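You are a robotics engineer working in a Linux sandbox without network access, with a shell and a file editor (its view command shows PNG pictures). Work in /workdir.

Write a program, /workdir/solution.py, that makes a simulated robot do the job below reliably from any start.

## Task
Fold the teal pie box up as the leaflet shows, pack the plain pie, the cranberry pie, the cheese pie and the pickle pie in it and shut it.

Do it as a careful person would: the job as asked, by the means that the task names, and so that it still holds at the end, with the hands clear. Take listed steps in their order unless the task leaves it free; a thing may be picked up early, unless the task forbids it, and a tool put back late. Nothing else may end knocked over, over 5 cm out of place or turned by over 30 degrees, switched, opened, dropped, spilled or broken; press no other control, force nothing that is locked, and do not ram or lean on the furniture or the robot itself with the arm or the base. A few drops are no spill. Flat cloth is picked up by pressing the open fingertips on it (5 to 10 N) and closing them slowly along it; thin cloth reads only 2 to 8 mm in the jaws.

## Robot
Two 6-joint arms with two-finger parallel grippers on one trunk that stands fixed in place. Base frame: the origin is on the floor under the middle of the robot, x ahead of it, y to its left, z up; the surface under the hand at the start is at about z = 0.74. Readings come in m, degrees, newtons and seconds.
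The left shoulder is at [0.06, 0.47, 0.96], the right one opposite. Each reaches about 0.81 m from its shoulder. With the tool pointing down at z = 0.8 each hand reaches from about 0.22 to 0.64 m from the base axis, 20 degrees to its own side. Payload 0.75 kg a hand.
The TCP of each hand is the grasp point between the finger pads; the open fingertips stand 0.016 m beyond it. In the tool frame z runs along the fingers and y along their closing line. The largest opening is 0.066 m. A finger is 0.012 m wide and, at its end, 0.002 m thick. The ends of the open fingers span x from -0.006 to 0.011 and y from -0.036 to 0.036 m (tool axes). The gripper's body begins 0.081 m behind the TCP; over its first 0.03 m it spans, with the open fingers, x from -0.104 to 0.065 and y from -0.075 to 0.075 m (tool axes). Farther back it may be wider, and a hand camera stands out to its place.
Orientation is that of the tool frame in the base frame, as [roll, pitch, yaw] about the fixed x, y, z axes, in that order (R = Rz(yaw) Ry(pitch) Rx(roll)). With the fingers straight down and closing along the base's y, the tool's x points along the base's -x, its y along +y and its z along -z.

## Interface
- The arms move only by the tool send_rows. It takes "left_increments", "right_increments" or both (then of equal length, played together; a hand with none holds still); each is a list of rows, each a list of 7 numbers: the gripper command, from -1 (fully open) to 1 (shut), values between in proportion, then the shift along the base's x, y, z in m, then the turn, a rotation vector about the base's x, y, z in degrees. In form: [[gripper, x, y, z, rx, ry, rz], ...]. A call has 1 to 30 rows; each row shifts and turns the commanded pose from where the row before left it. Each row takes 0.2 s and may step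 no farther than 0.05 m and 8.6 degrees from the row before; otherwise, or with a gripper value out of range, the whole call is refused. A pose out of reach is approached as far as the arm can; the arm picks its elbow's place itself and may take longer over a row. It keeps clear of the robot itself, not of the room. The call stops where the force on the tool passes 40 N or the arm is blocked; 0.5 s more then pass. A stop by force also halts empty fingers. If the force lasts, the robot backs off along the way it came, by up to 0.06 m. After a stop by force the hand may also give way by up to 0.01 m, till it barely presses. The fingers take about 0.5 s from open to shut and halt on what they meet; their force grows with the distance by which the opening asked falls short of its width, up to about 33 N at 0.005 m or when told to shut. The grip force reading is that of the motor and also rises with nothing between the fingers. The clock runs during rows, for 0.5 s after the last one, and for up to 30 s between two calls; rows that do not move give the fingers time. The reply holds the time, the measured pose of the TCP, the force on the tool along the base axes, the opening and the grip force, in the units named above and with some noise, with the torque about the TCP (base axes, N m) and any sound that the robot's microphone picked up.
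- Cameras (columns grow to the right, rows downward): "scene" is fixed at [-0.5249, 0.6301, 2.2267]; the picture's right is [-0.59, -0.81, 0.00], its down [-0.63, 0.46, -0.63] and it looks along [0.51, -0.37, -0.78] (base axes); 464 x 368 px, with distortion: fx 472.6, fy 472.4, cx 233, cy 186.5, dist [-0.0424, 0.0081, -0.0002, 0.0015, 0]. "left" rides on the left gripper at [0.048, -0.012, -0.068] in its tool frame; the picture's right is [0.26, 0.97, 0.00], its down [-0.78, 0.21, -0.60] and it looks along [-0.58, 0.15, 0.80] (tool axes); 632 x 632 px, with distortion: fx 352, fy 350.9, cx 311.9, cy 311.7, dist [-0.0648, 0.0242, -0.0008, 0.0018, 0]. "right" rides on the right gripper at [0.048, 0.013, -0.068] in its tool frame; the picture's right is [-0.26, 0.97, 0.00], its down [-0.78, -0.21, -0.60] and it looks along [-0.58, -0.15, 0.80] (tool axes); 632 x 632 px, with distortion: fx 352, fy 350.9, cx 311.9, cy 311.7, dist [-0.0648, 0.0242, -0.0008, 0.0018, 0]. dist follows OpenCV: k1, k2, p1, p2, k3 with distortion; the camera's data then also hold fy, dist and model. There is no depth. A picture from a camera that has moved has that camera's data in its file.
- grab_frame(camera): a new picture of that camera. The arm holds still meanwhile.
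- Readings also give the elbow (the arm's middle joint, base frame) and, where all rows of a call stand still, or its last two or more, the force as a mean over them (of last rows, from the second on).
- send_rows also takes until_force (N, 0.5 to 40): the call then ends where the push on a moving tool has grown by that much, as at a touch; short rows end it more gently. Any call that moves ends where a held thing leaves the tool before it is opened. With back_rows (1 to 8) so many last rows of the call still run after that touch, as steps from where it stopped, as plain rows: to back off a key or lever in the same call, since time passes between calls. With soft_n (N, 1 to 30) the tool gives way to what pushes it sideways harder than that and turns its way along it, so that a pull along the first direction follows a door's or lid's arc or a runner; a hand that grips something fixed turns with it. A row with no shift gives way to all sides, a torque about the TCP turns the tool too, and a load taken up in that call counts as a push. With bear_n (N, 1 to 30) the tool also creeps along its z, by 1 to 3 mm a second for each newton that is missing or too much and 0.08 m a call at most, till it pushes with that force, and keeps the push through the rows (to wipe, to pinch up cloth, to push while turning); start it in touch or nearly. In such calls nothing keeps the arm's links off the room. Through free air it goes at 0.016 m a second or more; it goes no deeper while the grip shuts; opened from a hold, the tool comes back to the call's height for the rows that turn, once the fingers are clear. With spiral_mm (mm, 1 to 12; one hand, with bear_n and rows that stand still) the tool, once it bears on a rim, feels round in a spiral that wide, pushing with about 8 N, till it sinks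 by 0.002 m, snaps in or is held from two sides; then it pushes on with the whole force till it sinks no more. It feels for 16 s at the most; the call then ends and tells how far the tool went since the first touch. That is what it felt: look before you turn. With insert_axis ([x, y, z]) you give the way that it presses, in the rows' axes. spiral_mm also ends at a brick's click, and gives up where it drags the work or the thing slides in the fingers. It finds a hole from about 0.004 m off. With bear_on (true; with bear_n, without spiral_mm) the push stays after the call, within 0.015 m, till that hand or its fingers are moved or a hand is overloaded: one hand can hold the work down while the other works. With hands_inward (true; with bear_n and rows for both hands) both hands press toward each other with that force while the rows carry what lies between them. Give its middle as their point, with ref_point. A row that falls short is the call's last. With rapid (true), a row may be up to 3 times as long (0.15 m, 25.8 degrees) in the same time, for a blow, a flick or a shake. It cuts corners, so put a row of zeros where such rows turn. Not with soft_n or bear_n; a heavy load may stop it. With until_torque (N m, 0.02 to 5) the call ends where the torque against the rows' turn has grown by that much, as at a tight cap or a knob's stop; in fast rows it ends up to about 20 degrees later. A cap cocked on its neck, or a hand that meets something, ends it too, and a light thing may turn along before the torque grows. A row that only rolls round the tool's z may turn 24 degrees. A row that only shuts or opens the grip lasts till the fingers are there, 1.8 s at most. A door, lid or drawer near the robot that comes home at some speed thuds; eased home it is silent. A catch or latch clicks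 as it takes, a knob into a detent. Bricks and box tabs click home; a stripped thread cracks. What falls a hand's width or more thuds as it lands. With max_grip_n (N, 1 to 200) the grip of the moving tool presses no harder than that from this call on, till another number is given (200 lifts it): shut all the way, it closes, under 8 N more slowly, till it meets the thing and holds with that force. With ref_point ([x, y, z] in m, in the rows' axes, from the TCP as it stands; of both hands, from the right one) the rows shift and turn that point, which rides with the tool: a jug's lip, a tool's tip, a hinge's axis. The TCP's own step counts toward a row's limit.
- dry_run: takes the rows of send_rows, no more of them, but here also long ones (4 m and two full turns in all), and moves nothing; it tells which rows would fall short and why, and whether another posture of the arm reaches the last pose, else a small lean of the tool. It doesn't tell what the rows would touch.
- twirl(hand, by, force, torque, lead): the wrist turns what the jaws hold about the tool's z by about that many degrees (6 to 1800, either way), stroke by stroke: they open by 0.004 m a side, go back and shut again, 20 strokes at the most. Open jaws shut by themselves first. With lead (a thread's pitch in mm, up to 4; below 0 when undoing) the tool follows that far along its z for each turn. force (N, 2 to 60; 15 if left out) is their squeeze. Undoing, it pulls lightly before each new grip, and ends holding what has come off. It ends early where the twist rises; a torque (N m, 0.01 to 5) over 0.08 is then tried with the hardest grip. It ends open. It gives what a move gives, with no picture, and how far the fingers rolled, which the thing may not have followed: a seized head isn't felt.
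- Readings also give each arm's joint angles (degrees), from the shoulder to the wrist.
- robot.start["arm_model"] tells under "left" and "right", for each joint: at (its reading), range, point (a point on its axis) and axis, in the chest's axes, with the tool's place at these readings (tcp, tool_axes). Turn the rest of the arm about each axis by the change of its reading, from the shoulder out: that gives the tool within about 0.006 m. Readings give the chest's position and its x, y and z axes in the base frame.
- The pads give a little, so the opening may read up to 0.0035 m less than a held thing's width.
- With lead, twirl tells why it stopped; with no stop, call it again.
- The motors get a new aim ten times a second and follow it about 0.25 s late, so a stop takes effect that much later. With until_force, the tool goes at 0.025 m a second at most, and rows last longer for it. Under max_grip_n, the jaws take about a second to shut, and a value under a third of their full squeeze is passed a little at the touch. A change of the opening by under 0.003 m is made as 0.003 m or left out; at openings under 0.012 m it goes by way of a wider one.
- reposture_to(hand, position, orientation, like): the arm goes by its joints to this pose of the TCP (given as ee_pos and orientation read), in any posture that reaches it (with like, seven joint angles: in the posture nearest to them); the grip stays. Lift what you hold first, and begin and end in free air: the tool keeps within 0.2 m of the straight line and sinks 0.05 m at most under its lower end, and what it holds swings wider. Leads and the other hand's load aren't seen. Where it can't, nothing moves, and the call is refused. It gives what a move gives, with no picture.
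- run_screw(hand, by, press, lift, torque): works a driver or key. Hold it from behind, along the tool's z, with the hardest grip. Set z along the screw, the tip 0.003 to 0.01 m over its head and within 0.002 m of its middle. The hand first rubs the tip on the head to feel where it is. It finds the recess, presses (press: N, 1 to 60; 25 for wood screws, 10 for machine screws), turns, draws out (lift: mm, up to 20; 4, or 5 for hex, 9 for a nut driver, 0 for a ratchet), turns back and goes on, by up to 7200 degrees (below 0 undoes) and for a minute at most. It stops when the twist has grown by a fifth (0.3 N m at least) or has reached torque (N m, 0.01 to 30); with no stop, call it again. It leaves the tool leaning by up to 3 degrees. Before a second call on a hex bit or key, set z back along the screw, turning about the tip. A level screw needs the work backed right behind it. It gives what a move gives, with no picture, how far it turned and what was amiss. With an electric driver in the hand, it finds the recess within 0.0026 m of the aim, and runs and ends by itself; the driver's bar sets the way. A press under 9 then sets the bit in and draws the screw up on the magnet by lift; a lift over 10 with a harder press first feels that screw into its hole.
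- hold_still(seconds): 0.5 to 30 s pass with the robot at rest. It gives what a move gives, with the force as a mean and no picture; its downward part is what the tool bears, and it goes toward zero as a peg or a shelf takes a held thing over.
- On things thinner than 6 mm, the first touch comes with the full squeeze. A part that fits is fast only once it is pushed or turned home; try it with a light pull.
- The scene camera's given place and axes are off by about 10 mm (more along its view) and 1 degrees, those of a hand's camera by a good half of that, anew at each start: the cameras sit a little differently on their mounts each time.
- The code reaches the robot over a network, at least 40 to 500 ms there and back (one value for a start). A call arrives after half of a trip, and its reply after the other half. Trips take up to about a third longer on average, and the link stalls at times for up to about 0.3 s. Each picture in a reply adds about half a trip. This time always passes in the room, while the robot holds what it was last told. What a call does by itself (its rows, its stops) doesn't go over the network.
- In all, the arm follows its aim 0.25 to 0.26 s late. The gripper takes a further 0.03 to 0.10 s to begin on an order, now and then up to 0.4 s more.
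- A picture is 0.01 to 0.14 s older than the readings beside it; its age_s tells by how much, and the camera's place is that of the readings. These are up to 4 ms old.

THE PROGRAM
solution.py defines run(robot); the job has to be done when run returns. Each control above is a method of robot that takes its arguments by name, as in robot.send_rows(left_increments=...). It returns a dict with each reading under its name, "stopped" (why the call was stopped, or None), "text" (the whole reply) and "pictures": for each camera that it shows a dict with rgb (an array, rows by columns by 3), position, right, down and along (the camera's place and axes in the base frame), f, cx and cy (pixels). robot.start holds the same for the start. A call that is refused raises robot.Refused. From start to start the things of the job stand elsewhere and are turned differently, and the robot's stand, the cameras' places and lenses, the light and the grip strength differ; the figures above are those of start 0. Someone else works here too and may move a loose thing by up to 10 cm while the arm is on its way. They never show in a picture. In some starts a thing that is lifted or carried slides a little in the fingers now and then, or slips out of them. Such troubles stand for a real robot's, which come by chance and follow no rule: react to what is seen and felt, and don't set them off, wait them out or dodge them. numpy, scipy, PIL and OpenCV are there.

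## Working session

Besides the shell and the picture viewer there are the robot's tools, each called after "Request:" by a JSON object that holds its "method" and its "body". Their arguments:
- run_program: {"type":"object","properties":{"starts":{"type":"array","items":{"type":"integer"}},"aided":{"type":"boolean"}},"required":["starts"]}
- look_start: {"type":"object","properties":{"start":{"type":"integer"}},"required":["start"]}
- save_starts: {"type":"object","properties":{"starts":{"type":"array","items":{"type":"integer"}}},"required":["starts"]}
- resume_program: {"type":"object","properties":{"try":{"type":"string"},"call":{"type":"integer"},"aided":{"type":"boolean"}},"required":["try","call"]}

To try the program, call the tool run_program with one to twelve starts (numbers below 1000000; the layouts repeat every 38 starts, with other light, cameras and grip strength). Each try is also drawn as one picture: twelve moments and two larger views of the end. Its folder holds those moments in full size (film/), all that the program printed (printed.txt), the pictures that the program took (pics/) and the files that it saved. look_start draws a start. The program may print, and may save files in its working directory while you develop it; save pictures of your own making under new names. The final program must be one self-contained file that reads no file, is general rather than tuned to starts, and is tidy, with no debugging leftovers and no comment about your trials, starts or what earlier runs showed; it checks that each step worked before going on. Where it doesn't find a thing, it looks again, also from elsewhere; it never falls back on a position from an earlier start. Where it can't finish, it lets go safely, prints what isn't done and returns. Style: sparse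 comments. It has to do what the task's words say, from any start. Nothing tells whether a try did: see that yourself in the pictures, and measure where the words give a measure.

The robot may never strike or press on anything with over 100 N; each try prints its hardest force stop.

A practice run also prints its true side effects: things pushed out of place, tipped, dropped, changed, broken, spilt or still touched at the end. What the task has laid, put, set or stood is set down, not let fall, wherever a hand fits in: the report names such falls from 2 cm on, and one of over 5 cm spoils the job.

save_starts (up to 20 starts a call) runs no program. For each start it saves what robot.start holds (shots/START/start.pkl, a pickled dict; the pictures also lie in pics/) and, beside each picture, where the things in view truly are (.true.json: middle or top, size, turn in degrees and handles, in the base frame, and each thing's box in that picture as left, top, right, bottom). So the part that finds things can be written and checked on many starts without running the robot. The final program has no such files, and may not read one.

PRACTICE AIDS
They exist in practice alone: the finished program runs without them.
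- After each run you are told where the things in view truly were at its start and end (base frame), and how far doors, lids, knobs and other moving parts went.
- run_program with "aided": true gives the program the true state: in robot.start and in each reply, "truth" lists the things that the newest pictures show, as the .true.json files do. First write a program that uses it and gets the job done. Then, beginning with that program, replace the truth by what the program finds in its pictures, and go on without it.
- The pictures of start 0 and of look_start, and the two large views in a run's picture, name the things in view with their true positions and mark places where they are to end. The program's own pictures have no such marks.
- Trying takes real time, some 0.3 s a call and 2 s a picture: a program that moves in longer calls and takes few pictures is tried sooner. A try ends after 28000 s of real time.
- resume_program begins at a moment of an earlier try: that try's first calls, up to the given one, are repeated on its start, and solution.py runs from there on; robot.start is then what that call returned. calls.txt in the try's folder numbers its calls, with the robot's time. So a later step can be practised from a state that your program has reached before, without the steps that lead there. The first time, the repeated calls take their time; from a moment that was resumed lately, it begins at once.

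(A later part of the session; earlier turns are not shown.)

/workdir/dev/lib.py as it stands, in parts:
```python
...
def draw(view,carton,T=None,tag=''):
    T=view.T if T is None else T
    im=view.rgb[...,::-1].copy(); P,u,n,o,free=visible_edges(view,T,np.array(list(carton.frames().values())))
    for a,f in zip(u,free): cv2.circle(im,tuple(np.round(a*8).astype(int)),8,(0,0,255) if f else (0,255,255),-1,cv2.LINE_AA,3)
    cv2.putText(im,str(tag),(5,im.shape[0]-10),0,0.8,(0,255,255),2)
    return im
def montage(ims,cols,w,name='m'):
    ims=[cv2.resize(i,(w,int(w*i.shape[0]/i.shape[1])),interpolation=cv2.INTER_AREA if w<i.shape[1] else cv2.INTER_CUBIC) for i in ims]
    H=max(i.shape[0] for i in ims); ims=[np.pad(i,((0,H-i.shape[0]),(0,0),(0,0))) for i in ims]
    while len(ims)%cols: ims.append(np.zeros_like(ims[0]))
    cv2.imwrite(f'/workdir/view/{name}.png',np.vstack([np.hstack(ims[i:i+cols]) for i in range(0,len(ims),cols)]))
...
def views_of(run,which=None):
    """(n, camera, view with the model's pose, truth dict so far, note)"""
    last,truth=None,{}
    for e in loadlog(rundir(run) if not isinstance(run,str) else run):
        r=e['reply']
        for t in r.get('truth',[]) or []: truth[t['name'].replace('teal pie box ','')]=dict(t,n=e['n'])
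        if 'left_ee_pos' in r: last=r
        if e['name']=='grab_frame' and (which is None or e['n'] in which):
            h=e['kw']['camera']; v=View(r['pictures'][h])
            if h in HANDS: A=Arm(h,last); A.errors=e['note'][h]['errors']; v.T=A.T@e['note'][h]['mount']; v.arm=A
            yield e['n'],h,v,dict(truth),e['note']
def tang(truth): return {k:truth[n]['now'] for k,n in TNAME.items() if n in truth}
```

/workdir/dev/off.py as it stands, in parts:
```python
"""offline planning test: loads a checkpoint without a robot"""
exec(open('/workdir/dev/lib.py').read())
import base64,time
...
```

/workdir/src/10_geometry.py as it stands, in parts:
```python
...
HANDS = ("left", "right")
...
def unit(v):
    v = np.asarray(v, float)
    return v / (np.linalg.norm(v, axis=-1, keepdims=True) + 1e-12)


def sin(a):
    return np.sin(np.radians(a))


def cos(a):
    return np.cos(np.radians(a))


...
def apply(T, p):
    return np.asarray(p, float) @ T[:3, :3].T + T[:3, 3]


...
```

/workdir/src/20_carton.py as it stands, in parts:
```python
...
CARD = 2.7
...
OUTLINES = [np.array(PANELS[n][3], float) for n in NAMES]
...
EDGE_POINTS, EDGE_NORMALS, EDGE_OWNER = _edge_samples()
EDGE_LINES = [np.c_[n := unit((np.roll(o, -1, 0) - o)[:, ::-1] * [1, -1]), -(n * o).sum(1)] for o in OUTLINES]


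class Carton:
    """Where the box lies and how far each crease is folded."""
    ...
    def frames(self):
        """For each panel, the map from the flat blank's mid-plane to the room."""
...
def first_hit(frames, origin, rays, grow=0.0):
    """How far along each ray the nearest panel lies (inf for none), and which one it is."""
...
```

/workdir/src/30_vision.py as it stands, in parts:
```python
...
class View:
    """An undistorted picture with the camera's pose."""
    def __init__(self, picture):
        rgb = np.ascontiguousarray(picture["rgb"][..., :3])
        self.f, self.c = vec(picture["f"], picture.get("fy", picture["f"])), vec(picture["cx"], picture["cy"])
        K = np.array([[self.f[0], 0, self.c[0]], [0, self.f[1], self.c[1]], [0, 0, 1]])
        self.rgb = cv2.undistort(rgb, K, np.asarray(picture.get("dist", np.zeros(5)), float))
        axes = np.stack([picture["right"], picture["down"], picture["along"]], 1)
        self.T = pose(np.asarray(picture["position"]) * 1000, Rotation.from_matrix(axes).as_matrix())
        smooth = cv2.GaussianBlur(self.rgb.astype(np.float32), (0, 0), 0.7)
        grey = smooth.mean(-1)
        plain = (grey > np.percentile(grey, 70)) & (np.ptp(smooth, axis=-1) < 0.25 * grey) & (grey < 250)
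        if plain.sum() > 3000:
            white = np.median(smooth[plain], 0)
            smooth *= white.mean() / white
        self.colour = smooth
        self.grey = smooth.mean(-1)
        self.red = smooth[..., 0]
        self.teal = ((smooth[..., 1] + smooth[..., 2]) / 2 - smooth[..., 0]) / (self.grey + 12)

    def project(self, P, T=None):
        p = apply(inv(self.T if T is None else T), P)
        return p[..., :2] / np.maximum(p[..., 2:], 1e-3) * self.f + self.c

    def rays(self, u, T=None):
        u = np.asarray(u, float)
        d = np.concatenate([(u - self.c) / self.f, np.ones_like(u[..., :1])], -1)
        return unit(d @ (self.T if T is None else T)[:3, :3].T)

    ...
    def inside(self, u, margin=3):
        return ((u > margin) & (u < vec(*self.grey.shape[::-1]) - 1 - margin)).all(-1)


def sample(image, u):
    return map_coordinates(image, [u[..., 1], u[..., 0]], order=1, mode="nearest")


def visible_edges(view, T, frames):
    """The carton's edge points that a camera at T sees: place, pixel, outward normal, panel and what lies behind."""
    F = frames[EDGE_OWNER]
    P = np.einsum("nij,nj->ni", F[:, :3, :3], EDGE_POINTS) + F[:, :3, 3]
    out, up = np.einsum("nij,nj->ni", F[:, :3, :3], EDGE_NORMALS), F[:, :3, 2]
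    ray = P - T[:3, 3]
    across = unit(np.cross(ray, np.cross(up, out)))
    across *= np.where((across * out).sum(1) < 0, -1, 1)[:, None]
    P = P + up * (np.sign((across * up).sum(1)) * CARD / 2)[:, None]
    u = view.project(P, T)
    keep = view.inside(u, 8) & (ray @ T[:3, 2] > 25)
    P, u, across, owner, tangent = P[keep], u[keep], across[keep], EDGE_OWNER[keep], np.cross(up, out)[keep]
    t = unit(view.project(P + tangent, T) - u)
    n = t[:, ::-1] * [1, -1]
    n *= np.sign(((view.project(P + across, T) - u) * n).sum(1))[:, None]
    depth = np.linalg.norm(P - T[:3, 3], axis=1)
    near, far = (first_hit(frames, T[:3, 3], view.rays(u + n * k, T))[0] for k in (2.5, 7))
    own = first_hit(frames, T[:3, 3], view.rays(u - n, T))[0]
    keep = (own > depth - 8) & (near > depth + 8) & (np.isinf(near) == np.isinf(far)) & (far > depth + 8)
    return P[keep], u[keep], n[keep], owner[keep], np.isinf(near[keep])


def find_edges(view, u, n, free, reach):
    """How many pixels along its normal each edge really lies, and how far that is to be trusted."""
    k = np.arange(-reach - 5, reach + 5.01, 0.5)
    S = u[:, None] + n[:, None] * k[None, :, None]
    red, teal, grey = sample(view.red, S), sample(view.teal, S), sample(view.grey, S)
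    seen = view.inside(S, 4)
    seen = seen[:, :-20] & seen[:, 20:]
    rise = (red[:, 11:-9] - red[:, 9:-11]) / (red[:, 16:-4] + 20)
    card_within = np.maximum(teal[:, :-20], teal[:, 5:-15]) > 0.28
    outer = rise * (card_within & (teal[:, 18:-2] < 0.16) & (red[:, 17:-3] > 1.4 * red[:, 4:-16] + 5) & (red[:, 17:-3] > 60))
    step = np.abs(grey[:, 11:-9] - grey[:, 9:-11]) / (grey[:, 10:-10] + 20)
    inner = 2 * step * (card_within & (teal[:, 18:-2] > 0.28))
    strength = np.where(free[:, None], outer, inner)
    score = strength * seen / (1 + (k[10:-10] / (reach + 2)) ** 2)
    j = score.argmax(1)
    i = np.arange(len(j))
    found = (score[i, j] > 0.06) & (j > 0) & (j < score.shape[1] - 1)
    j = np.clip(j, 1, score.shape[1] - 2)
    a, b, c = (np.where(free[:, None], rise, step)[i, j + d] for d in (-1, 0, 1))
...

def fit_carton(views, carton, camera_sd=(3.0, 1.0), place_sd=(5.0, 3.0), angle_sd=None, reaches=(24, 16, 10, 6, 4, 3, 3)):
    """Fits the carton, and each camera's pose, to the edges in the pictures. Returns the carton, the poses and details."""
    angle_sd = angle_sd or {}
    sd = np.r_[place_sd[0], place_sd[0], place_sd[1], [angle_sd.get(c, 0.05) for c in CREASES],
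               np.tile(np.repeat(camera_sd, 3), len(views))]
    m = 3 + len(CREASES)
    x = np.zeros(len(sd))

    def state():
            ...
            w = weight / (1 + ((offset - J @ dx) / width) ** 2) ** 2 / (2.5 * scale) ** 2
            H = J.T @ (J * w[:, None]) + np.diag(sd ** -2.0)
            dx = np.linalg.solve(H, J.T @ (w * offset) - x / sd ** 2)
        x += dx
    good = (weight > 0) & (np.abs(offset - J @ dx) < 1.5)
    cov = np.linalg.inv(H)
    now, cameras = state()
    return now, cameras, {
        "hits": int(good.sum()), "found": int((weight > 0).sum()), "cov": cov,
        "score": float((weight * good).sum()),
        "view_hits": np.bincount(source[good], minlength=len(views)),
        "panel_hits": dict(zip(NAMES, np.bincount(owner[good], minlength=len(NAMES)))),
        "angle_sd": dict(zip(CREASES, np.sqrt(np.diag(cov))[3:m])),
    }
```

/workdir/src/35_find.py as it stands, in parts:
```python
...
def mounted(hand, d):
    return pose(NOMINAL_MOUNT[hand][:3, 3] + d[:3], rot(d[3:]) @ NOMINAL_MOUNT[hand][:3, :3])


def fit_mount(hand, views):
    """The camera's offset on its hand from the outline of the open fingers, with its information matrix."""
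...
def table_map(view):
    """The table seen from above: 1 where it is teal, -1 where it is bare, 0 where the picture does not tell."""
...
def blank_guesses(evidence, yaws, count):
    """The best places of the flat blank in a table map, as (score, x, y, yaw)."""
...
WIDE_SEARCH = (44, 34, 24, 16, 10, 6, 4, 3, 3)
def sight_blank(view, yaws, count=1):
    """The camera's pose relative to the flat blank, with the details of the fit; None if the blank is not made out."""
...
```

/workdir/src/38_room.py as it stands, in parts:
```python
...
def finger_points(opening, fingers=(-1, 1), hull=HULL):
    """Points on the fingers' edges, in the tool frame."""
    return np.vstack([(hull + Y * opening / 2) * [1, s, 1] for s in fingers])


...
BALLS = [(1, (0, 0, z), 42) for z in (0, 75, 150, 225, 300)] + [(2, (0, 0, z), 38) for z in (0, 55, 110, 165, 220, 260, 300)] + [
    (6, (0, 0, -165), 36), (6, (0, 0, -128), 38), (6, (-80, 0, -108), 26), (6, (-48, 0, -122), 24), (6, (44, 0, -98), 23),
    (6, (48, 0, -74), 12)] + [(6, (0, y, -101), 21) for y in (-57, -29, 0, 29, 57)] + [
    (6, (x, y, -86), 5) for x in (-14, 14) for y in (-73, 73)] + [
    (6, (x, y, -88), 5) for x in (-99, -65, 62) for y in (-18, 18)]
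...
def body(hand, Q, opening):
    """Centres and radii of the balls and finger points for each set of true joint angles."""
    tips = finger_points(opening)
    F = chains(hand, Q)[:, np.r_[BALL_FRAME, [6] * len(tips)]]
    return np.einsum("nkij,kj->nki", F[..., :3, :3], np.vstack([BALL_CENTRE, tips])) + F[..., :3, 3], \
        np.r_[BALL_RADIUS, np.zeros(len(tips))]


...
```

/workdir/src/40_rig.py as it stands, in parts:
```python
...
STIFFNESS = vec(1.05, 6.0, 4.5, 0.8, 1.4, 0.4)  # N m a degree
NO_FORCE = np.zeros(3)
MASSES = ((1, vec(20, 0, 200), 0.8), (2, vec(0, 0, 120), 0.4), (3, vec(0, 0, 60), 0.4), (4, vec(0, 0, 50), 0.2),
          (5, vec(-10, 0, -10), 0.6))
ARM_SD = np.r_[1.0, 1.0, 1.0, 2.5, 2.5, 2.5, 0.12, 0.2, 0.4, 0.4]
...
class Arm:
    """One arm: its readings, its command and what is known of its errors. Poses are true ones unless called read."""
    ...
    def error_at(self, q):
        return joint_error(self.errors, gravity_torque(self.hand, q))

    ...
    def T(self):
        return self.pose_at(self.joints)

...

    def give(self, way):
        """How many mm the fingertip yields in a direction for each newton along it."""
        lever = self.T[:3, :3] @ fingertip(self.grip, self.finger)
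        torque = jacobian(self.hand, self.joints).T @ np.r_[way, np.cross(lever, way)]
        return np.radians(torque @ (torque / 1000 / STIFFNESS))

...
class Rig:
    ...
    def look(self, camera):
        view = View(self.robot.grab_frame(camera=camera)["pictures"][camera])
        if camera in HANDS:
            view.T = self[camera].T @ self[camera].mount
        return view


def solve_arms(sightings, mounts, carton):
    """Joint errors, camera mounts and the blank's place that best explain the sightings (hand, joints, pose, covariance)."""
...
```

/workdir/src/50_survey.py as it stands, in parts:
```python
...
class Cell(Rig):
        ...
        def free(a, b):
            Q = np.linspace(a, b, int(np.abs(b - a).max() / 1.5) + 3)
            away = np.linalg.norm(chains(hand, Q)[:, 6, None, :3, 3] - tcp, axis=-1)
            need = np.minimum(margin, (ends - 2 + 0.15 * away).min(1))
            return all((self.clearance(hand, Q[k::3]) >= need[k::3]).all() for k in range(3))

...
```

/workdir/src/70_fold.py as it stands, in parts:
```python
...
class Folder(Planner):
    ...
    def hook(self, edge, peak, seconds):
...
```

```bash
cd /workdir
cp src/30_vision.py /tmp/30_old.py
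python3 - <<'E'
s=open('src/20_carton.py').read()
s=s.replace('''EDGE_LINES = [np.c_[n := unit((np.roll(o, -1, 0) - o)[:, ::-1] * [1, -1]), -(n * o).sum(1)] for o in OUTLINES]
''','''EDGE_LINES = [np.c_[n := unit((np.roll(o, -1, 0) - o)[:, ::-1] * [1, -1]), -(n * o).sum(1)] for o in OUTLINES]
EDGE_CUT = ~np.any([((EDGE_POINTS + EDGE_NORMALS)[:, :2] @ k[:, :2].T + k[:, 2] < 0).all(1) for k in EDGE_LINES], 0)
''')
open('src/20_carton.py','w').write(s)
s=open('src/30_vision.py').read()
s=s.replace('''        self.red = smooth[..., 0]
        self.teal = ((smooth[..., 1] + smooth[..., 2]) / 2 - smooth[..., 0]) / (self.grey + 12)
''','''        self.chroma = (smooth[..., 1] + smooth[..., 2]) / 2 - smooth[..., 0]
        self.teal = self.chroma / (self.grey + 12)
        self.hidden = np.zeros(self.grey.shape, np.uint8)

    def hide(self, points, margin):
        """Marks what a convex thing covers."""
        points = points[(points - self.T[:3, 3]) @ self.T[:3, 2] > 8]
        if len(points) > 2:
            hull = cv2.convexHull(np.clip(self.project(points), -9000, 9000).astype(np.int32))
            cv2.fillPoly(self.hidden, [hull], 1)
            cv2.polylines(self.hidden, [hull], True, 1, 2 * margin)
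''')
a=s.index('def visible_edges'); b=s.index('def fit_carton')
s=s[:a]+'''def visible_edges(view, T, frames):
    """The points at which a camera at T sees a teal face end: place, pixel, outward normal, panel and whether teal goes on."""
    F = frames[EDGE_OWNER]
    P = np.einsum("nij,nj->ni", F[:, :3, :3], EDGE_POINTS) + F[:, :3, 3]
    out, up = np.einsum("nij,nj->ni", F[:, :3, :3], EDGE_NORMALS), F[:, :3, 2]
    facing = (unit(T[:3, 3] - P) * up).sum(1)
    up = up * np.sign(facing)[:, None]
    P = P + up * CARD / 2
    u = view.project(P, T)
    keep = view.inside(u, 8) & ((P - T[:3, 3]) @ T[:3, 2] > 25) & (np.abs(facing) > 0.05)
    keep[keep] = sample(view.hidden, u[keep]) == 0
    P, u, out, up, owner, cut = P[keep], u[keep], out[keep], up[keep], EDGE_OWNER[keep], EDGE_CUT[keep]
    n = unit(view.project(P + np.cross(up, out), T) - u)[:, ::-1] * [1, -1]
    n *= np.sign(((view.project(P + out, T) - u) * n).sum(1))[:, None]
    rim = cut & (((view.project(P - up * CARD, T) - u) * n).sum(1) > 1.8)
    depth = np.linalg.norm(P - T[:3, 3], axis=1)
    near, far, own, within = (first_hit(frames, T[:3, 3], view.rays(u + n * k, T))[0] for k in (2.5, 7, -1, -3.5))
    clear = (near > depth + 8) & (np.isinf(near) == np.isinf(far)) & (far > depth + 8)
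    keep = (own > depth - 5) & (np.abs(within - depth) < 40) & (clear | rim & (near > depth - 3))
    return P[keep], u[keep], n[keep], owner[keep], (np.isinf(near) | rim)[keep]


def find_edges(view, u, n, free, reach):
    """How many pixels along its normal each edge really lies, and how far that is to be trusted."""
    k = np.arange(-reach - 3, reach + 3.01, 0.5)
    S = u[:, None] + n[:, None] * k[None, :, None]
    chroma, teal, grey = sample(view.chroma, S), sample(view.teal, S), sample(view.grey, S)
    seen = view.inside(S, 4) & (sample(view.hidden, S) == 0)
    card_within = teal[:, 1:-11] > 0.25
    drop = (chroma[:, 4:-8] - chroma[:, 8:-4]) / (chroma[:, 1:-11].clip(0) + 12)
    outer = drop.clip(0, 0.7) * (card_within & (np.minimum(teal[:, 9:-3], teal[:, 12:]) < 0.55 * teal[:, 1:-11]))
    step = np.abs(grey[:, 7:-5] - grey[:, 5:-7]) / (grey[:, 6:-6] + 20)
    inner = 4 * step * (card_within & (teal[:, 11:-1] > 0.25))
    profile = np.where(free[:, None], chroma[:, 4:-8] - chroma[:, 8:-4], step)
    peak = (profile >= np.roll(profile, 1, 1)) & (profile >= np.roll(profile, -1, 1))
    score = np.where(free[:, None], outer, inner) * peak * seen[:, :-12] * seen[:, 12:] / (1 + (k[6:-6] / (reach + 2)) ** 2)
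    i, j = np.arange(len(u)), score.argmax(1)
    found = (score[i, j] > 0.12) & (j > 0) & (j < score.shape[1] - 1)
    j = np.clip(j, 1, score.shape[1] - 2)
    a, b, c = (profile[i, j + d] for d in (-1, 0, 1))
    offset = k[6:-6][j] + 0.5 * np.clip(0.5 * (a - c) / np.minimum(a - 2 * b + c, -1e-6), -1, 1)
    return offset, found * np.where(free, 1.0, 0.2)


'''+s[b:]
s=s.replace('''"hits": int(good.sum()), "found": int((weight > 0).sum()), "cov": cov,''','''"hits": int(good.sum()), "found": int((weight > 0).sum()), "sought": len(weight), "cov": cov,''')
open('src/30_vision.py','w').write(s)
s=open('src/40_rig.py').read()
s=s.replace('''        if camera in HANDS:
            view.T = self[camera].T @ self[camera].mount
        return view
''','''        if camera in HANDS:
            view.T = self[camera].T @ self[camera].mount
        for arm in self.arms.values():
            arm.cover(view, arm.hand == camera)
        return view
''')
s=s.replace('''    def give(self, way):''','''    def cover(self, view, own):
        """Marks what this arm hides in a picture."""
        for finger in (-1, 1):
            view.hide(apply(self.T, finger_points(self.opening, (finger,))), 5 if own else 9)
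        if not own:
            centres, radii = body(self.hand, self.joints + self.error_at(self.joints), self.opening)
            for centre, radius in zip(centres[0, :len(BALLS)], radii):
                view.hide(centre + (radius + 4) * ROUND @ view.T[:3, :3].T, 3)

    def give(self, way):''')
s=s.replace("NO_FORCE = np.zeros(3)\n","NO_FORCE = np.zeros(3)\nROUND = np.array([(cos(a), sin(a), 0) for a in range(0, 360, 30)])\n")
open('src/40_rig.py','w').write(s)
s=open('dev/lib.py').read()
s=s.replace("            yield e['n'],h,v","            for g in HANDS:\n                A=Arm(g,last); A.errors=e['note'][g]['errors']; A.cover(v,g==h)\n            yield e['n'],h,v")
s=s.replace("    cv2.putText(im,str(tag)","    im[view.hidden>0]=im[view.hidden>0]*0.7+[50,0,0]\n    cv2.putText(im,str(tag)")
open('dev/lib.py','w').write(s)
E
cat > /tmp/t.py <<'E'
exec(open('/workdir/dev/lib.py').read())
import time
ims=[]
for n,h,v,t,nt in views_of(32,(96,104,112,128,130,134,151,153,166)):
    tb=t['teal pie box']; ang=tang(t); t0=time.time()
    b=Carton(359.3+3,60.5-2,-9.4+1,ang|{'side+':ang['side+']+6})
    b2,(T,),info=fit_carton([v],b,(1.0,0.2),(8.0,4.0),{'side+':10,'fear+':4,'bear+':4},reaches=WIDE_SEARCH[1:]); print(n,b2.T[:2,3],round(b2.yaw,1),tb['centre'],*(f"{k} {b2.angles[k]:.1f}/{ang[k]:.1f}" for k in ('side+','fear+','bear+')),info['hits'],info['found'],info['sought'],f'{time.time()-t0:.2f}')
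    ims.append(draw(v,b2,T,tag=n))
montage([ims[i] for i in (1,2,6,8)],2,600)
E
python3 /tmp/t.py
```

```text
96 [359.26  61.59] -9.2 [0.36, 0.061, 0.741] side+ 49.9/49.7 fear+ -0.2/0.0 bear+ 0.0/0.0 155 156 171 0.10
104 [358.97  62.14] -9.2 [0.36, 0.061, 0.741] side+ 97.3/98.3 fear+ -0.4/0.0 bear+ 0.0/0.0 140 142 159 0.09
112 [358.94  62.18] -9.2 [0.36, 0.061, 0.741] side+ 64.6/58.6 fear+ 0.0/0.0 bear+ 0.0/0.0 93 94 173 0.10
128 [358.57  62.45] -9.0 [0.359, 0.061, 0.741] side+ 119.6/120.3 fear+ -0.9/0.0 bear+ 0.0/0.0 146 148 167 0.08
130 [360.01  61.58] -8.7 [0.359, 0.061, 0.741] side+ 71.4/65.4 fear+ 0.0/0.0 bear+ 0.0/0.0 95 98 183 0.09
134 [358.18  62.6 ] -9.0 [0.359, 0.061, 0.741] side+ 71.4/65.4 fear+ 0.0/0.0 bear+ 0.0/0.0 92 96 167 0.09
151 [358.8   63.01] -8.8 [0.359, 0.061, 0.741] side+ 133.5/134.3 fear+ -1.3/-0.2 bear+ -0.2/-0.2 117 123 134 0.07
153 [358.2   62.23] -9.0 [0.359, 0.061, 0.741] side+ 74.4/74.9 fear+ -0.5/-0.3 bear+ -0.2/-0.2 164 175 194 0.09
166 [359.5   61.51] -9.0 [0.359, 0.061, 0.741] side+ 75.7/74.8 fear+ -0.3/-0.3 bear+ 0.3/-0.2 74 75 100 0.08
```

View /workdir/view/m.png

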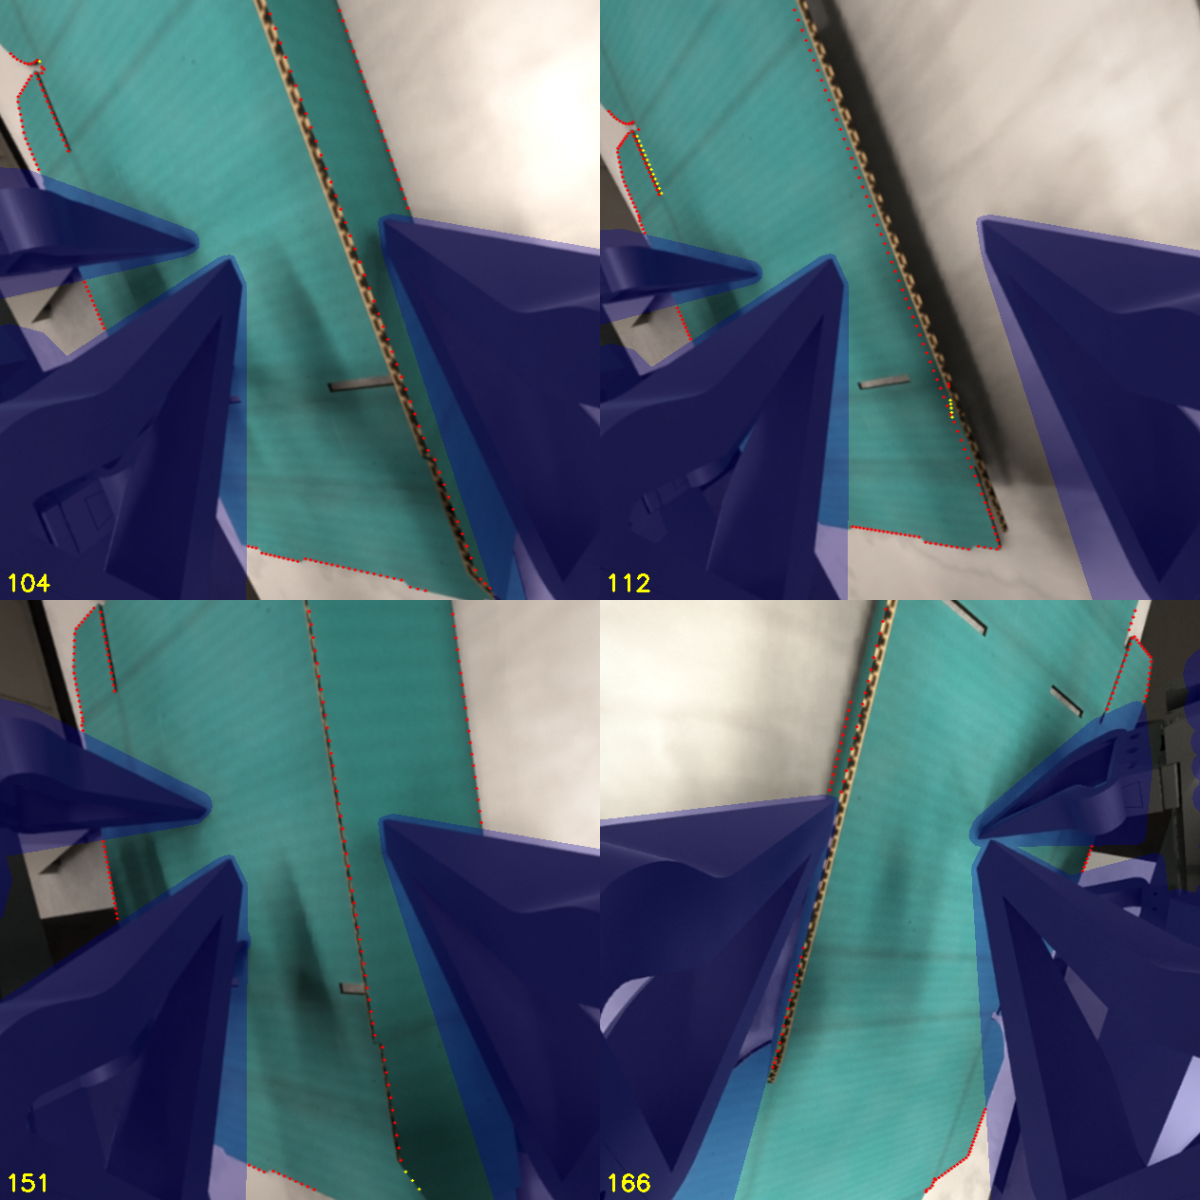

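```bash
cd /workdir; python3 - <<'E'
s=open('src/30_vision.py').read()
a=s.index('def visible_edges'); b=s.index('def find_edges')
s=s[:a]+'''def visible_edges(view, T, frames):
    """The points at which a camera at T sees teal end: place, pixel, outward normal, panel and whether the teal stops there."""
    F = frames[EDGE_OWNER]
    P = np.einsum("nij,nj->ni", F[:, :3, :3], EDGE_POINTS) + F[:, :3, 3]
    out, up = np.einsum("nij,nj->ni", F[:, :3, :3], EDGE_NORMALS), F[:, :3, 2]
    u = view.project(P, T)
    keep = view.inside(u, 8) & ((P - T[:3, 3]) @ T[:3, 2] > 25)
    keep[keep] = sample(view.hidden, u[keep]) == 0
    P, out, up, owner, cut = (np.concatenate([a[keep], a[keep]]) for a in (P, out, up, EDGE_OWNER, EDGE_CUT))
    up[:len(up) // 2] *= -1
    P = P + up * CARD / 2
    u, sight = view.project(P, T), unit(T[:3, 3] - P)
    n = unit(view.project(P + np.cross(up, out), T) - u)[:, ::-1] * [1, -1]
    width = ((view.project(P - up * CARD, T) - u) * n).sum(1)
    front = (sight * up).sum(1) > 0.05
    rim = cut & ((sight * out).sum(1) > 0) & (np.abs(width) > np.where(front, 1.8, 3.0))
    n *= np.sign(np.where(rim, width, ((view.project(P + out, T) - u) * n).sum(1)))[:, None]
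    P, u, n, owner, rim = (a[front | rim] for a in (P, u, n, owner, rim))
    depth = np.linalg.norm(P - T[:3, 3], axis=1)
    near, far, own, within = (first_hit(frames, T[:3, 3], view.rays(u + n * k, T))[0] for k in (2.5, 7, -1, -3.5))
    clear = (near > depth + 8) & (np.isinf(near) == np.isinf(far)) & (far > depth + 8)
    keep = (own > depth - 5) & np.isfinite(own + within) & (clear | rim & (near > depth - 3))
    return P[keep], u[keep], n[keep], owner[keep], (np.isinf(near) | rim)[keep]


'''+s[b:]
open('src/30_vision.py','w').write(s)
E
python3 /tmp/t.py; cat dev/t_find.py
```

```text
96 [359.26  61.59] -9.2 [0.36, 0.061, 0.741] side+ 49.9/49.7 fear+ -0.2/0.0 bear+ 0.0/0.0 155 156 173 0.11
104 [358.95  62.2 ] -9.2 [0.36, 0.061, 0.741] side+ 97.4/98.3 fear+ -0.3/0.0 bear+ 0.0/0.0 188 190 211 0.09
112 [358.83  62.36] -9.1 [0.36, 0.061, 0.741] side+ 58.9/58.6 fear+ 2.4/0.0 bear+ 0.0/0.0 150 162 180 0.09
128 [358.57  62.59] -9.0 [0.359, 0.061, 0.741] side+ 119.7/120.3 fear+ -0.8/0.0 bear+ 0.0/0.0 193 195 218 0.09
130 [358.27  61.98] -9.0 [0.359, 0.061, 0.741] side+ 65.5/65.4 fear+ 2.2/0.0 bear+ 0.0/0.0 165 174 245 0.10
134 [358.19  62.58] -9.0 [0.359, 0.061, 0.741] side+ 65.6/65.4 fear+ 3.3/0.0 bear+ 0.0/0.0 142 148 166 0.10
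151 [358.73  63.08] -8.8 [0.359, 0.061, 0.741] side+ 133.5/134.3 fear+ -1.1/-0.2 bear+ -0.2/-0.2 161 167 180 0.08
153 [358.17  62.38] -8.9 [0.359, 0.061, 0.741] side+ 74.6/74.9 fear+ -0.4/-0.3 bear+ -0.2/-0.2 244 255 274 0.11
166 [359.57  61.63] -9.0 [0.359, 0.061, 0.741] side+ 76.0/74.8 fear+ -0.3/-0.3 bear+ 0.1/-0.2 125 126 177 0.09
exec(open('/workdir/dev/lib.py').read())
import time
np.set_printoptions(precision=1,suppress=True,linewidth=200)
for s in range(38):
    d=pickle.load(open(f'shots/{s}/start.pkl','rb')); V={k:View(c) for k,c in d['pictures'].items()}; t=time.time()
    ms=[fit_mount(h,[V[h]])[0] for h in HANDS]
    g=blank_guesses(sum(table_map(v) for v in V.values()),np.arange(-180,180,5),2)
    r=sight_blank(V['left'],g[0][3]+np.arange(-10,11,2.5))
    print(s,*ms,'err',np.array(g[0][1:])-TP[s],int(g[0][0]),int(g[1][0]),r and (r[2]['hits'],r[2]['found']),round(time.time()-t,1))
```

```bash
cd /workdir; cat > /tmp/t2.py <<'E'
exec(open('/workdir/dev/lib.py').read())
out=[]
for s in range(38):
    d=pickle.load(open(f'shots/{s}/start.pkl','rb')); V={k:View(c) for k,c in d['pictures'].items()}
    class R: start=d
    for h in HANDS:
        A=Arm(h,d); V[h].T=A.T@mounted(h,fit_mount(h,[V[h]])[0]); A.cover(V[h],True)
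    g=blank_guesses(sum(table_map(v) for v in V.values()),np.arange(-180,180,5),2)
    r=sight_blank(V['left'],g[0][3]+np.arange(-10,11,2.5))
    out.append(f"{s}:{r and (r[2]['hits'],r[2]['found'],r[2]['sought'])}")
print(' '.join(out))
E
python3 /tmp/t2.py; python3 - <<'E'
import json
for cam in ('scene',):
    for t in json.load(open(f'/workdir/shots/27/pics/000_{cam}.true.json'))['things'][:40]:
        if 'box ' not in t['name'] or 'leaflet' in t['name']: print({k:v for k,v in t.items() if k!='box'})
E
```

```text
0:(334, 352, 354) 1:(330, 333, 338) 2:(305, 307, 309) 3:(284, 284, 293) 4:(280, 280, 290) 5:(334, 334, 341) 6:(311, 311, 313) 7:(192, 194, 195) 8:(160, 162, 167) 9:(329, 339, 342) 10:(231, 240, 245) 11:(175, 175, 175) 12:(363, 367, 375) 13:(147, 149, 151) 14:(209, 213, 220) 15:(295, 297, 304) 16:(369, 369, 374) 17:(338, 339, 344) 18:(333, 333, 336) 19:(294, 295, 300) 20:(318, 318, 322) 21:(276, 279, 284) 22:(272, 284, 290) 23:(205, 208, 214) 24:(194, 197, 206) 25:(280, 285, 289) 26:(297, 314, 320) 27:(299, 301, 306) 28:(280, 280, 284) 29:(281, 290, 300) 30:(295, 297, 299) 31:(258, 260, 264) 32:(178, 178, 178) 33:(231, 231, 231) 34:(184, 184, 188) 35:(246, 247, 252) 36:(263, 273, 284) 37:(300, 301, 304)
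{'name': 'teal pie box', 'centre': [0.365, 0.06, 0.741], 'size': [0.173, 0.183, 0.003], 'yaw': -12.0, 'tilt': 0, 'foot_top_z': [0.74, 0.743]}
{'name': 'plain pie', 'centre': [0.466, -0.345, 0.76], 'size': [0.051, 0.051, 0.032], 'yaw': 100.0, 'tilt': 0, 'foot_top_z': [0.744, 0.776]}
{'name': 'cranberry pie', 'centre': [0.45, -0.258, 0.76], 'size': [0.051, 0.051, 0.032], 'yaw': 140.0, 'tilt': 0, 'foot_top_z': [0.744, 0.776]}
{'name': 'cheese pie', 'centre': [0.379, -0.36, 0.76], 'size': [0.051, 0.051, 0.032], 'yaw': -180.0, 'tilt': 0, 'foot_top_z': [0.744, 0.776]}
{'name': 'pickle pie', 'centre': [0.363, -0.274, 0.76], 'size': [0.051, 0.051, 0.032], 'yaw': -140.0, 'tilt': 0, 'foot_top_z': [0.744, 0.776]}
{'name': 'pie tray', 'centre': [0.415, -0.309, 0.744], 'size': [0.19, 0.19, 0.008], 'yaw': 100.0, 'tilt': 0, 'foot_top_z': [0.74, 0.748]}
```

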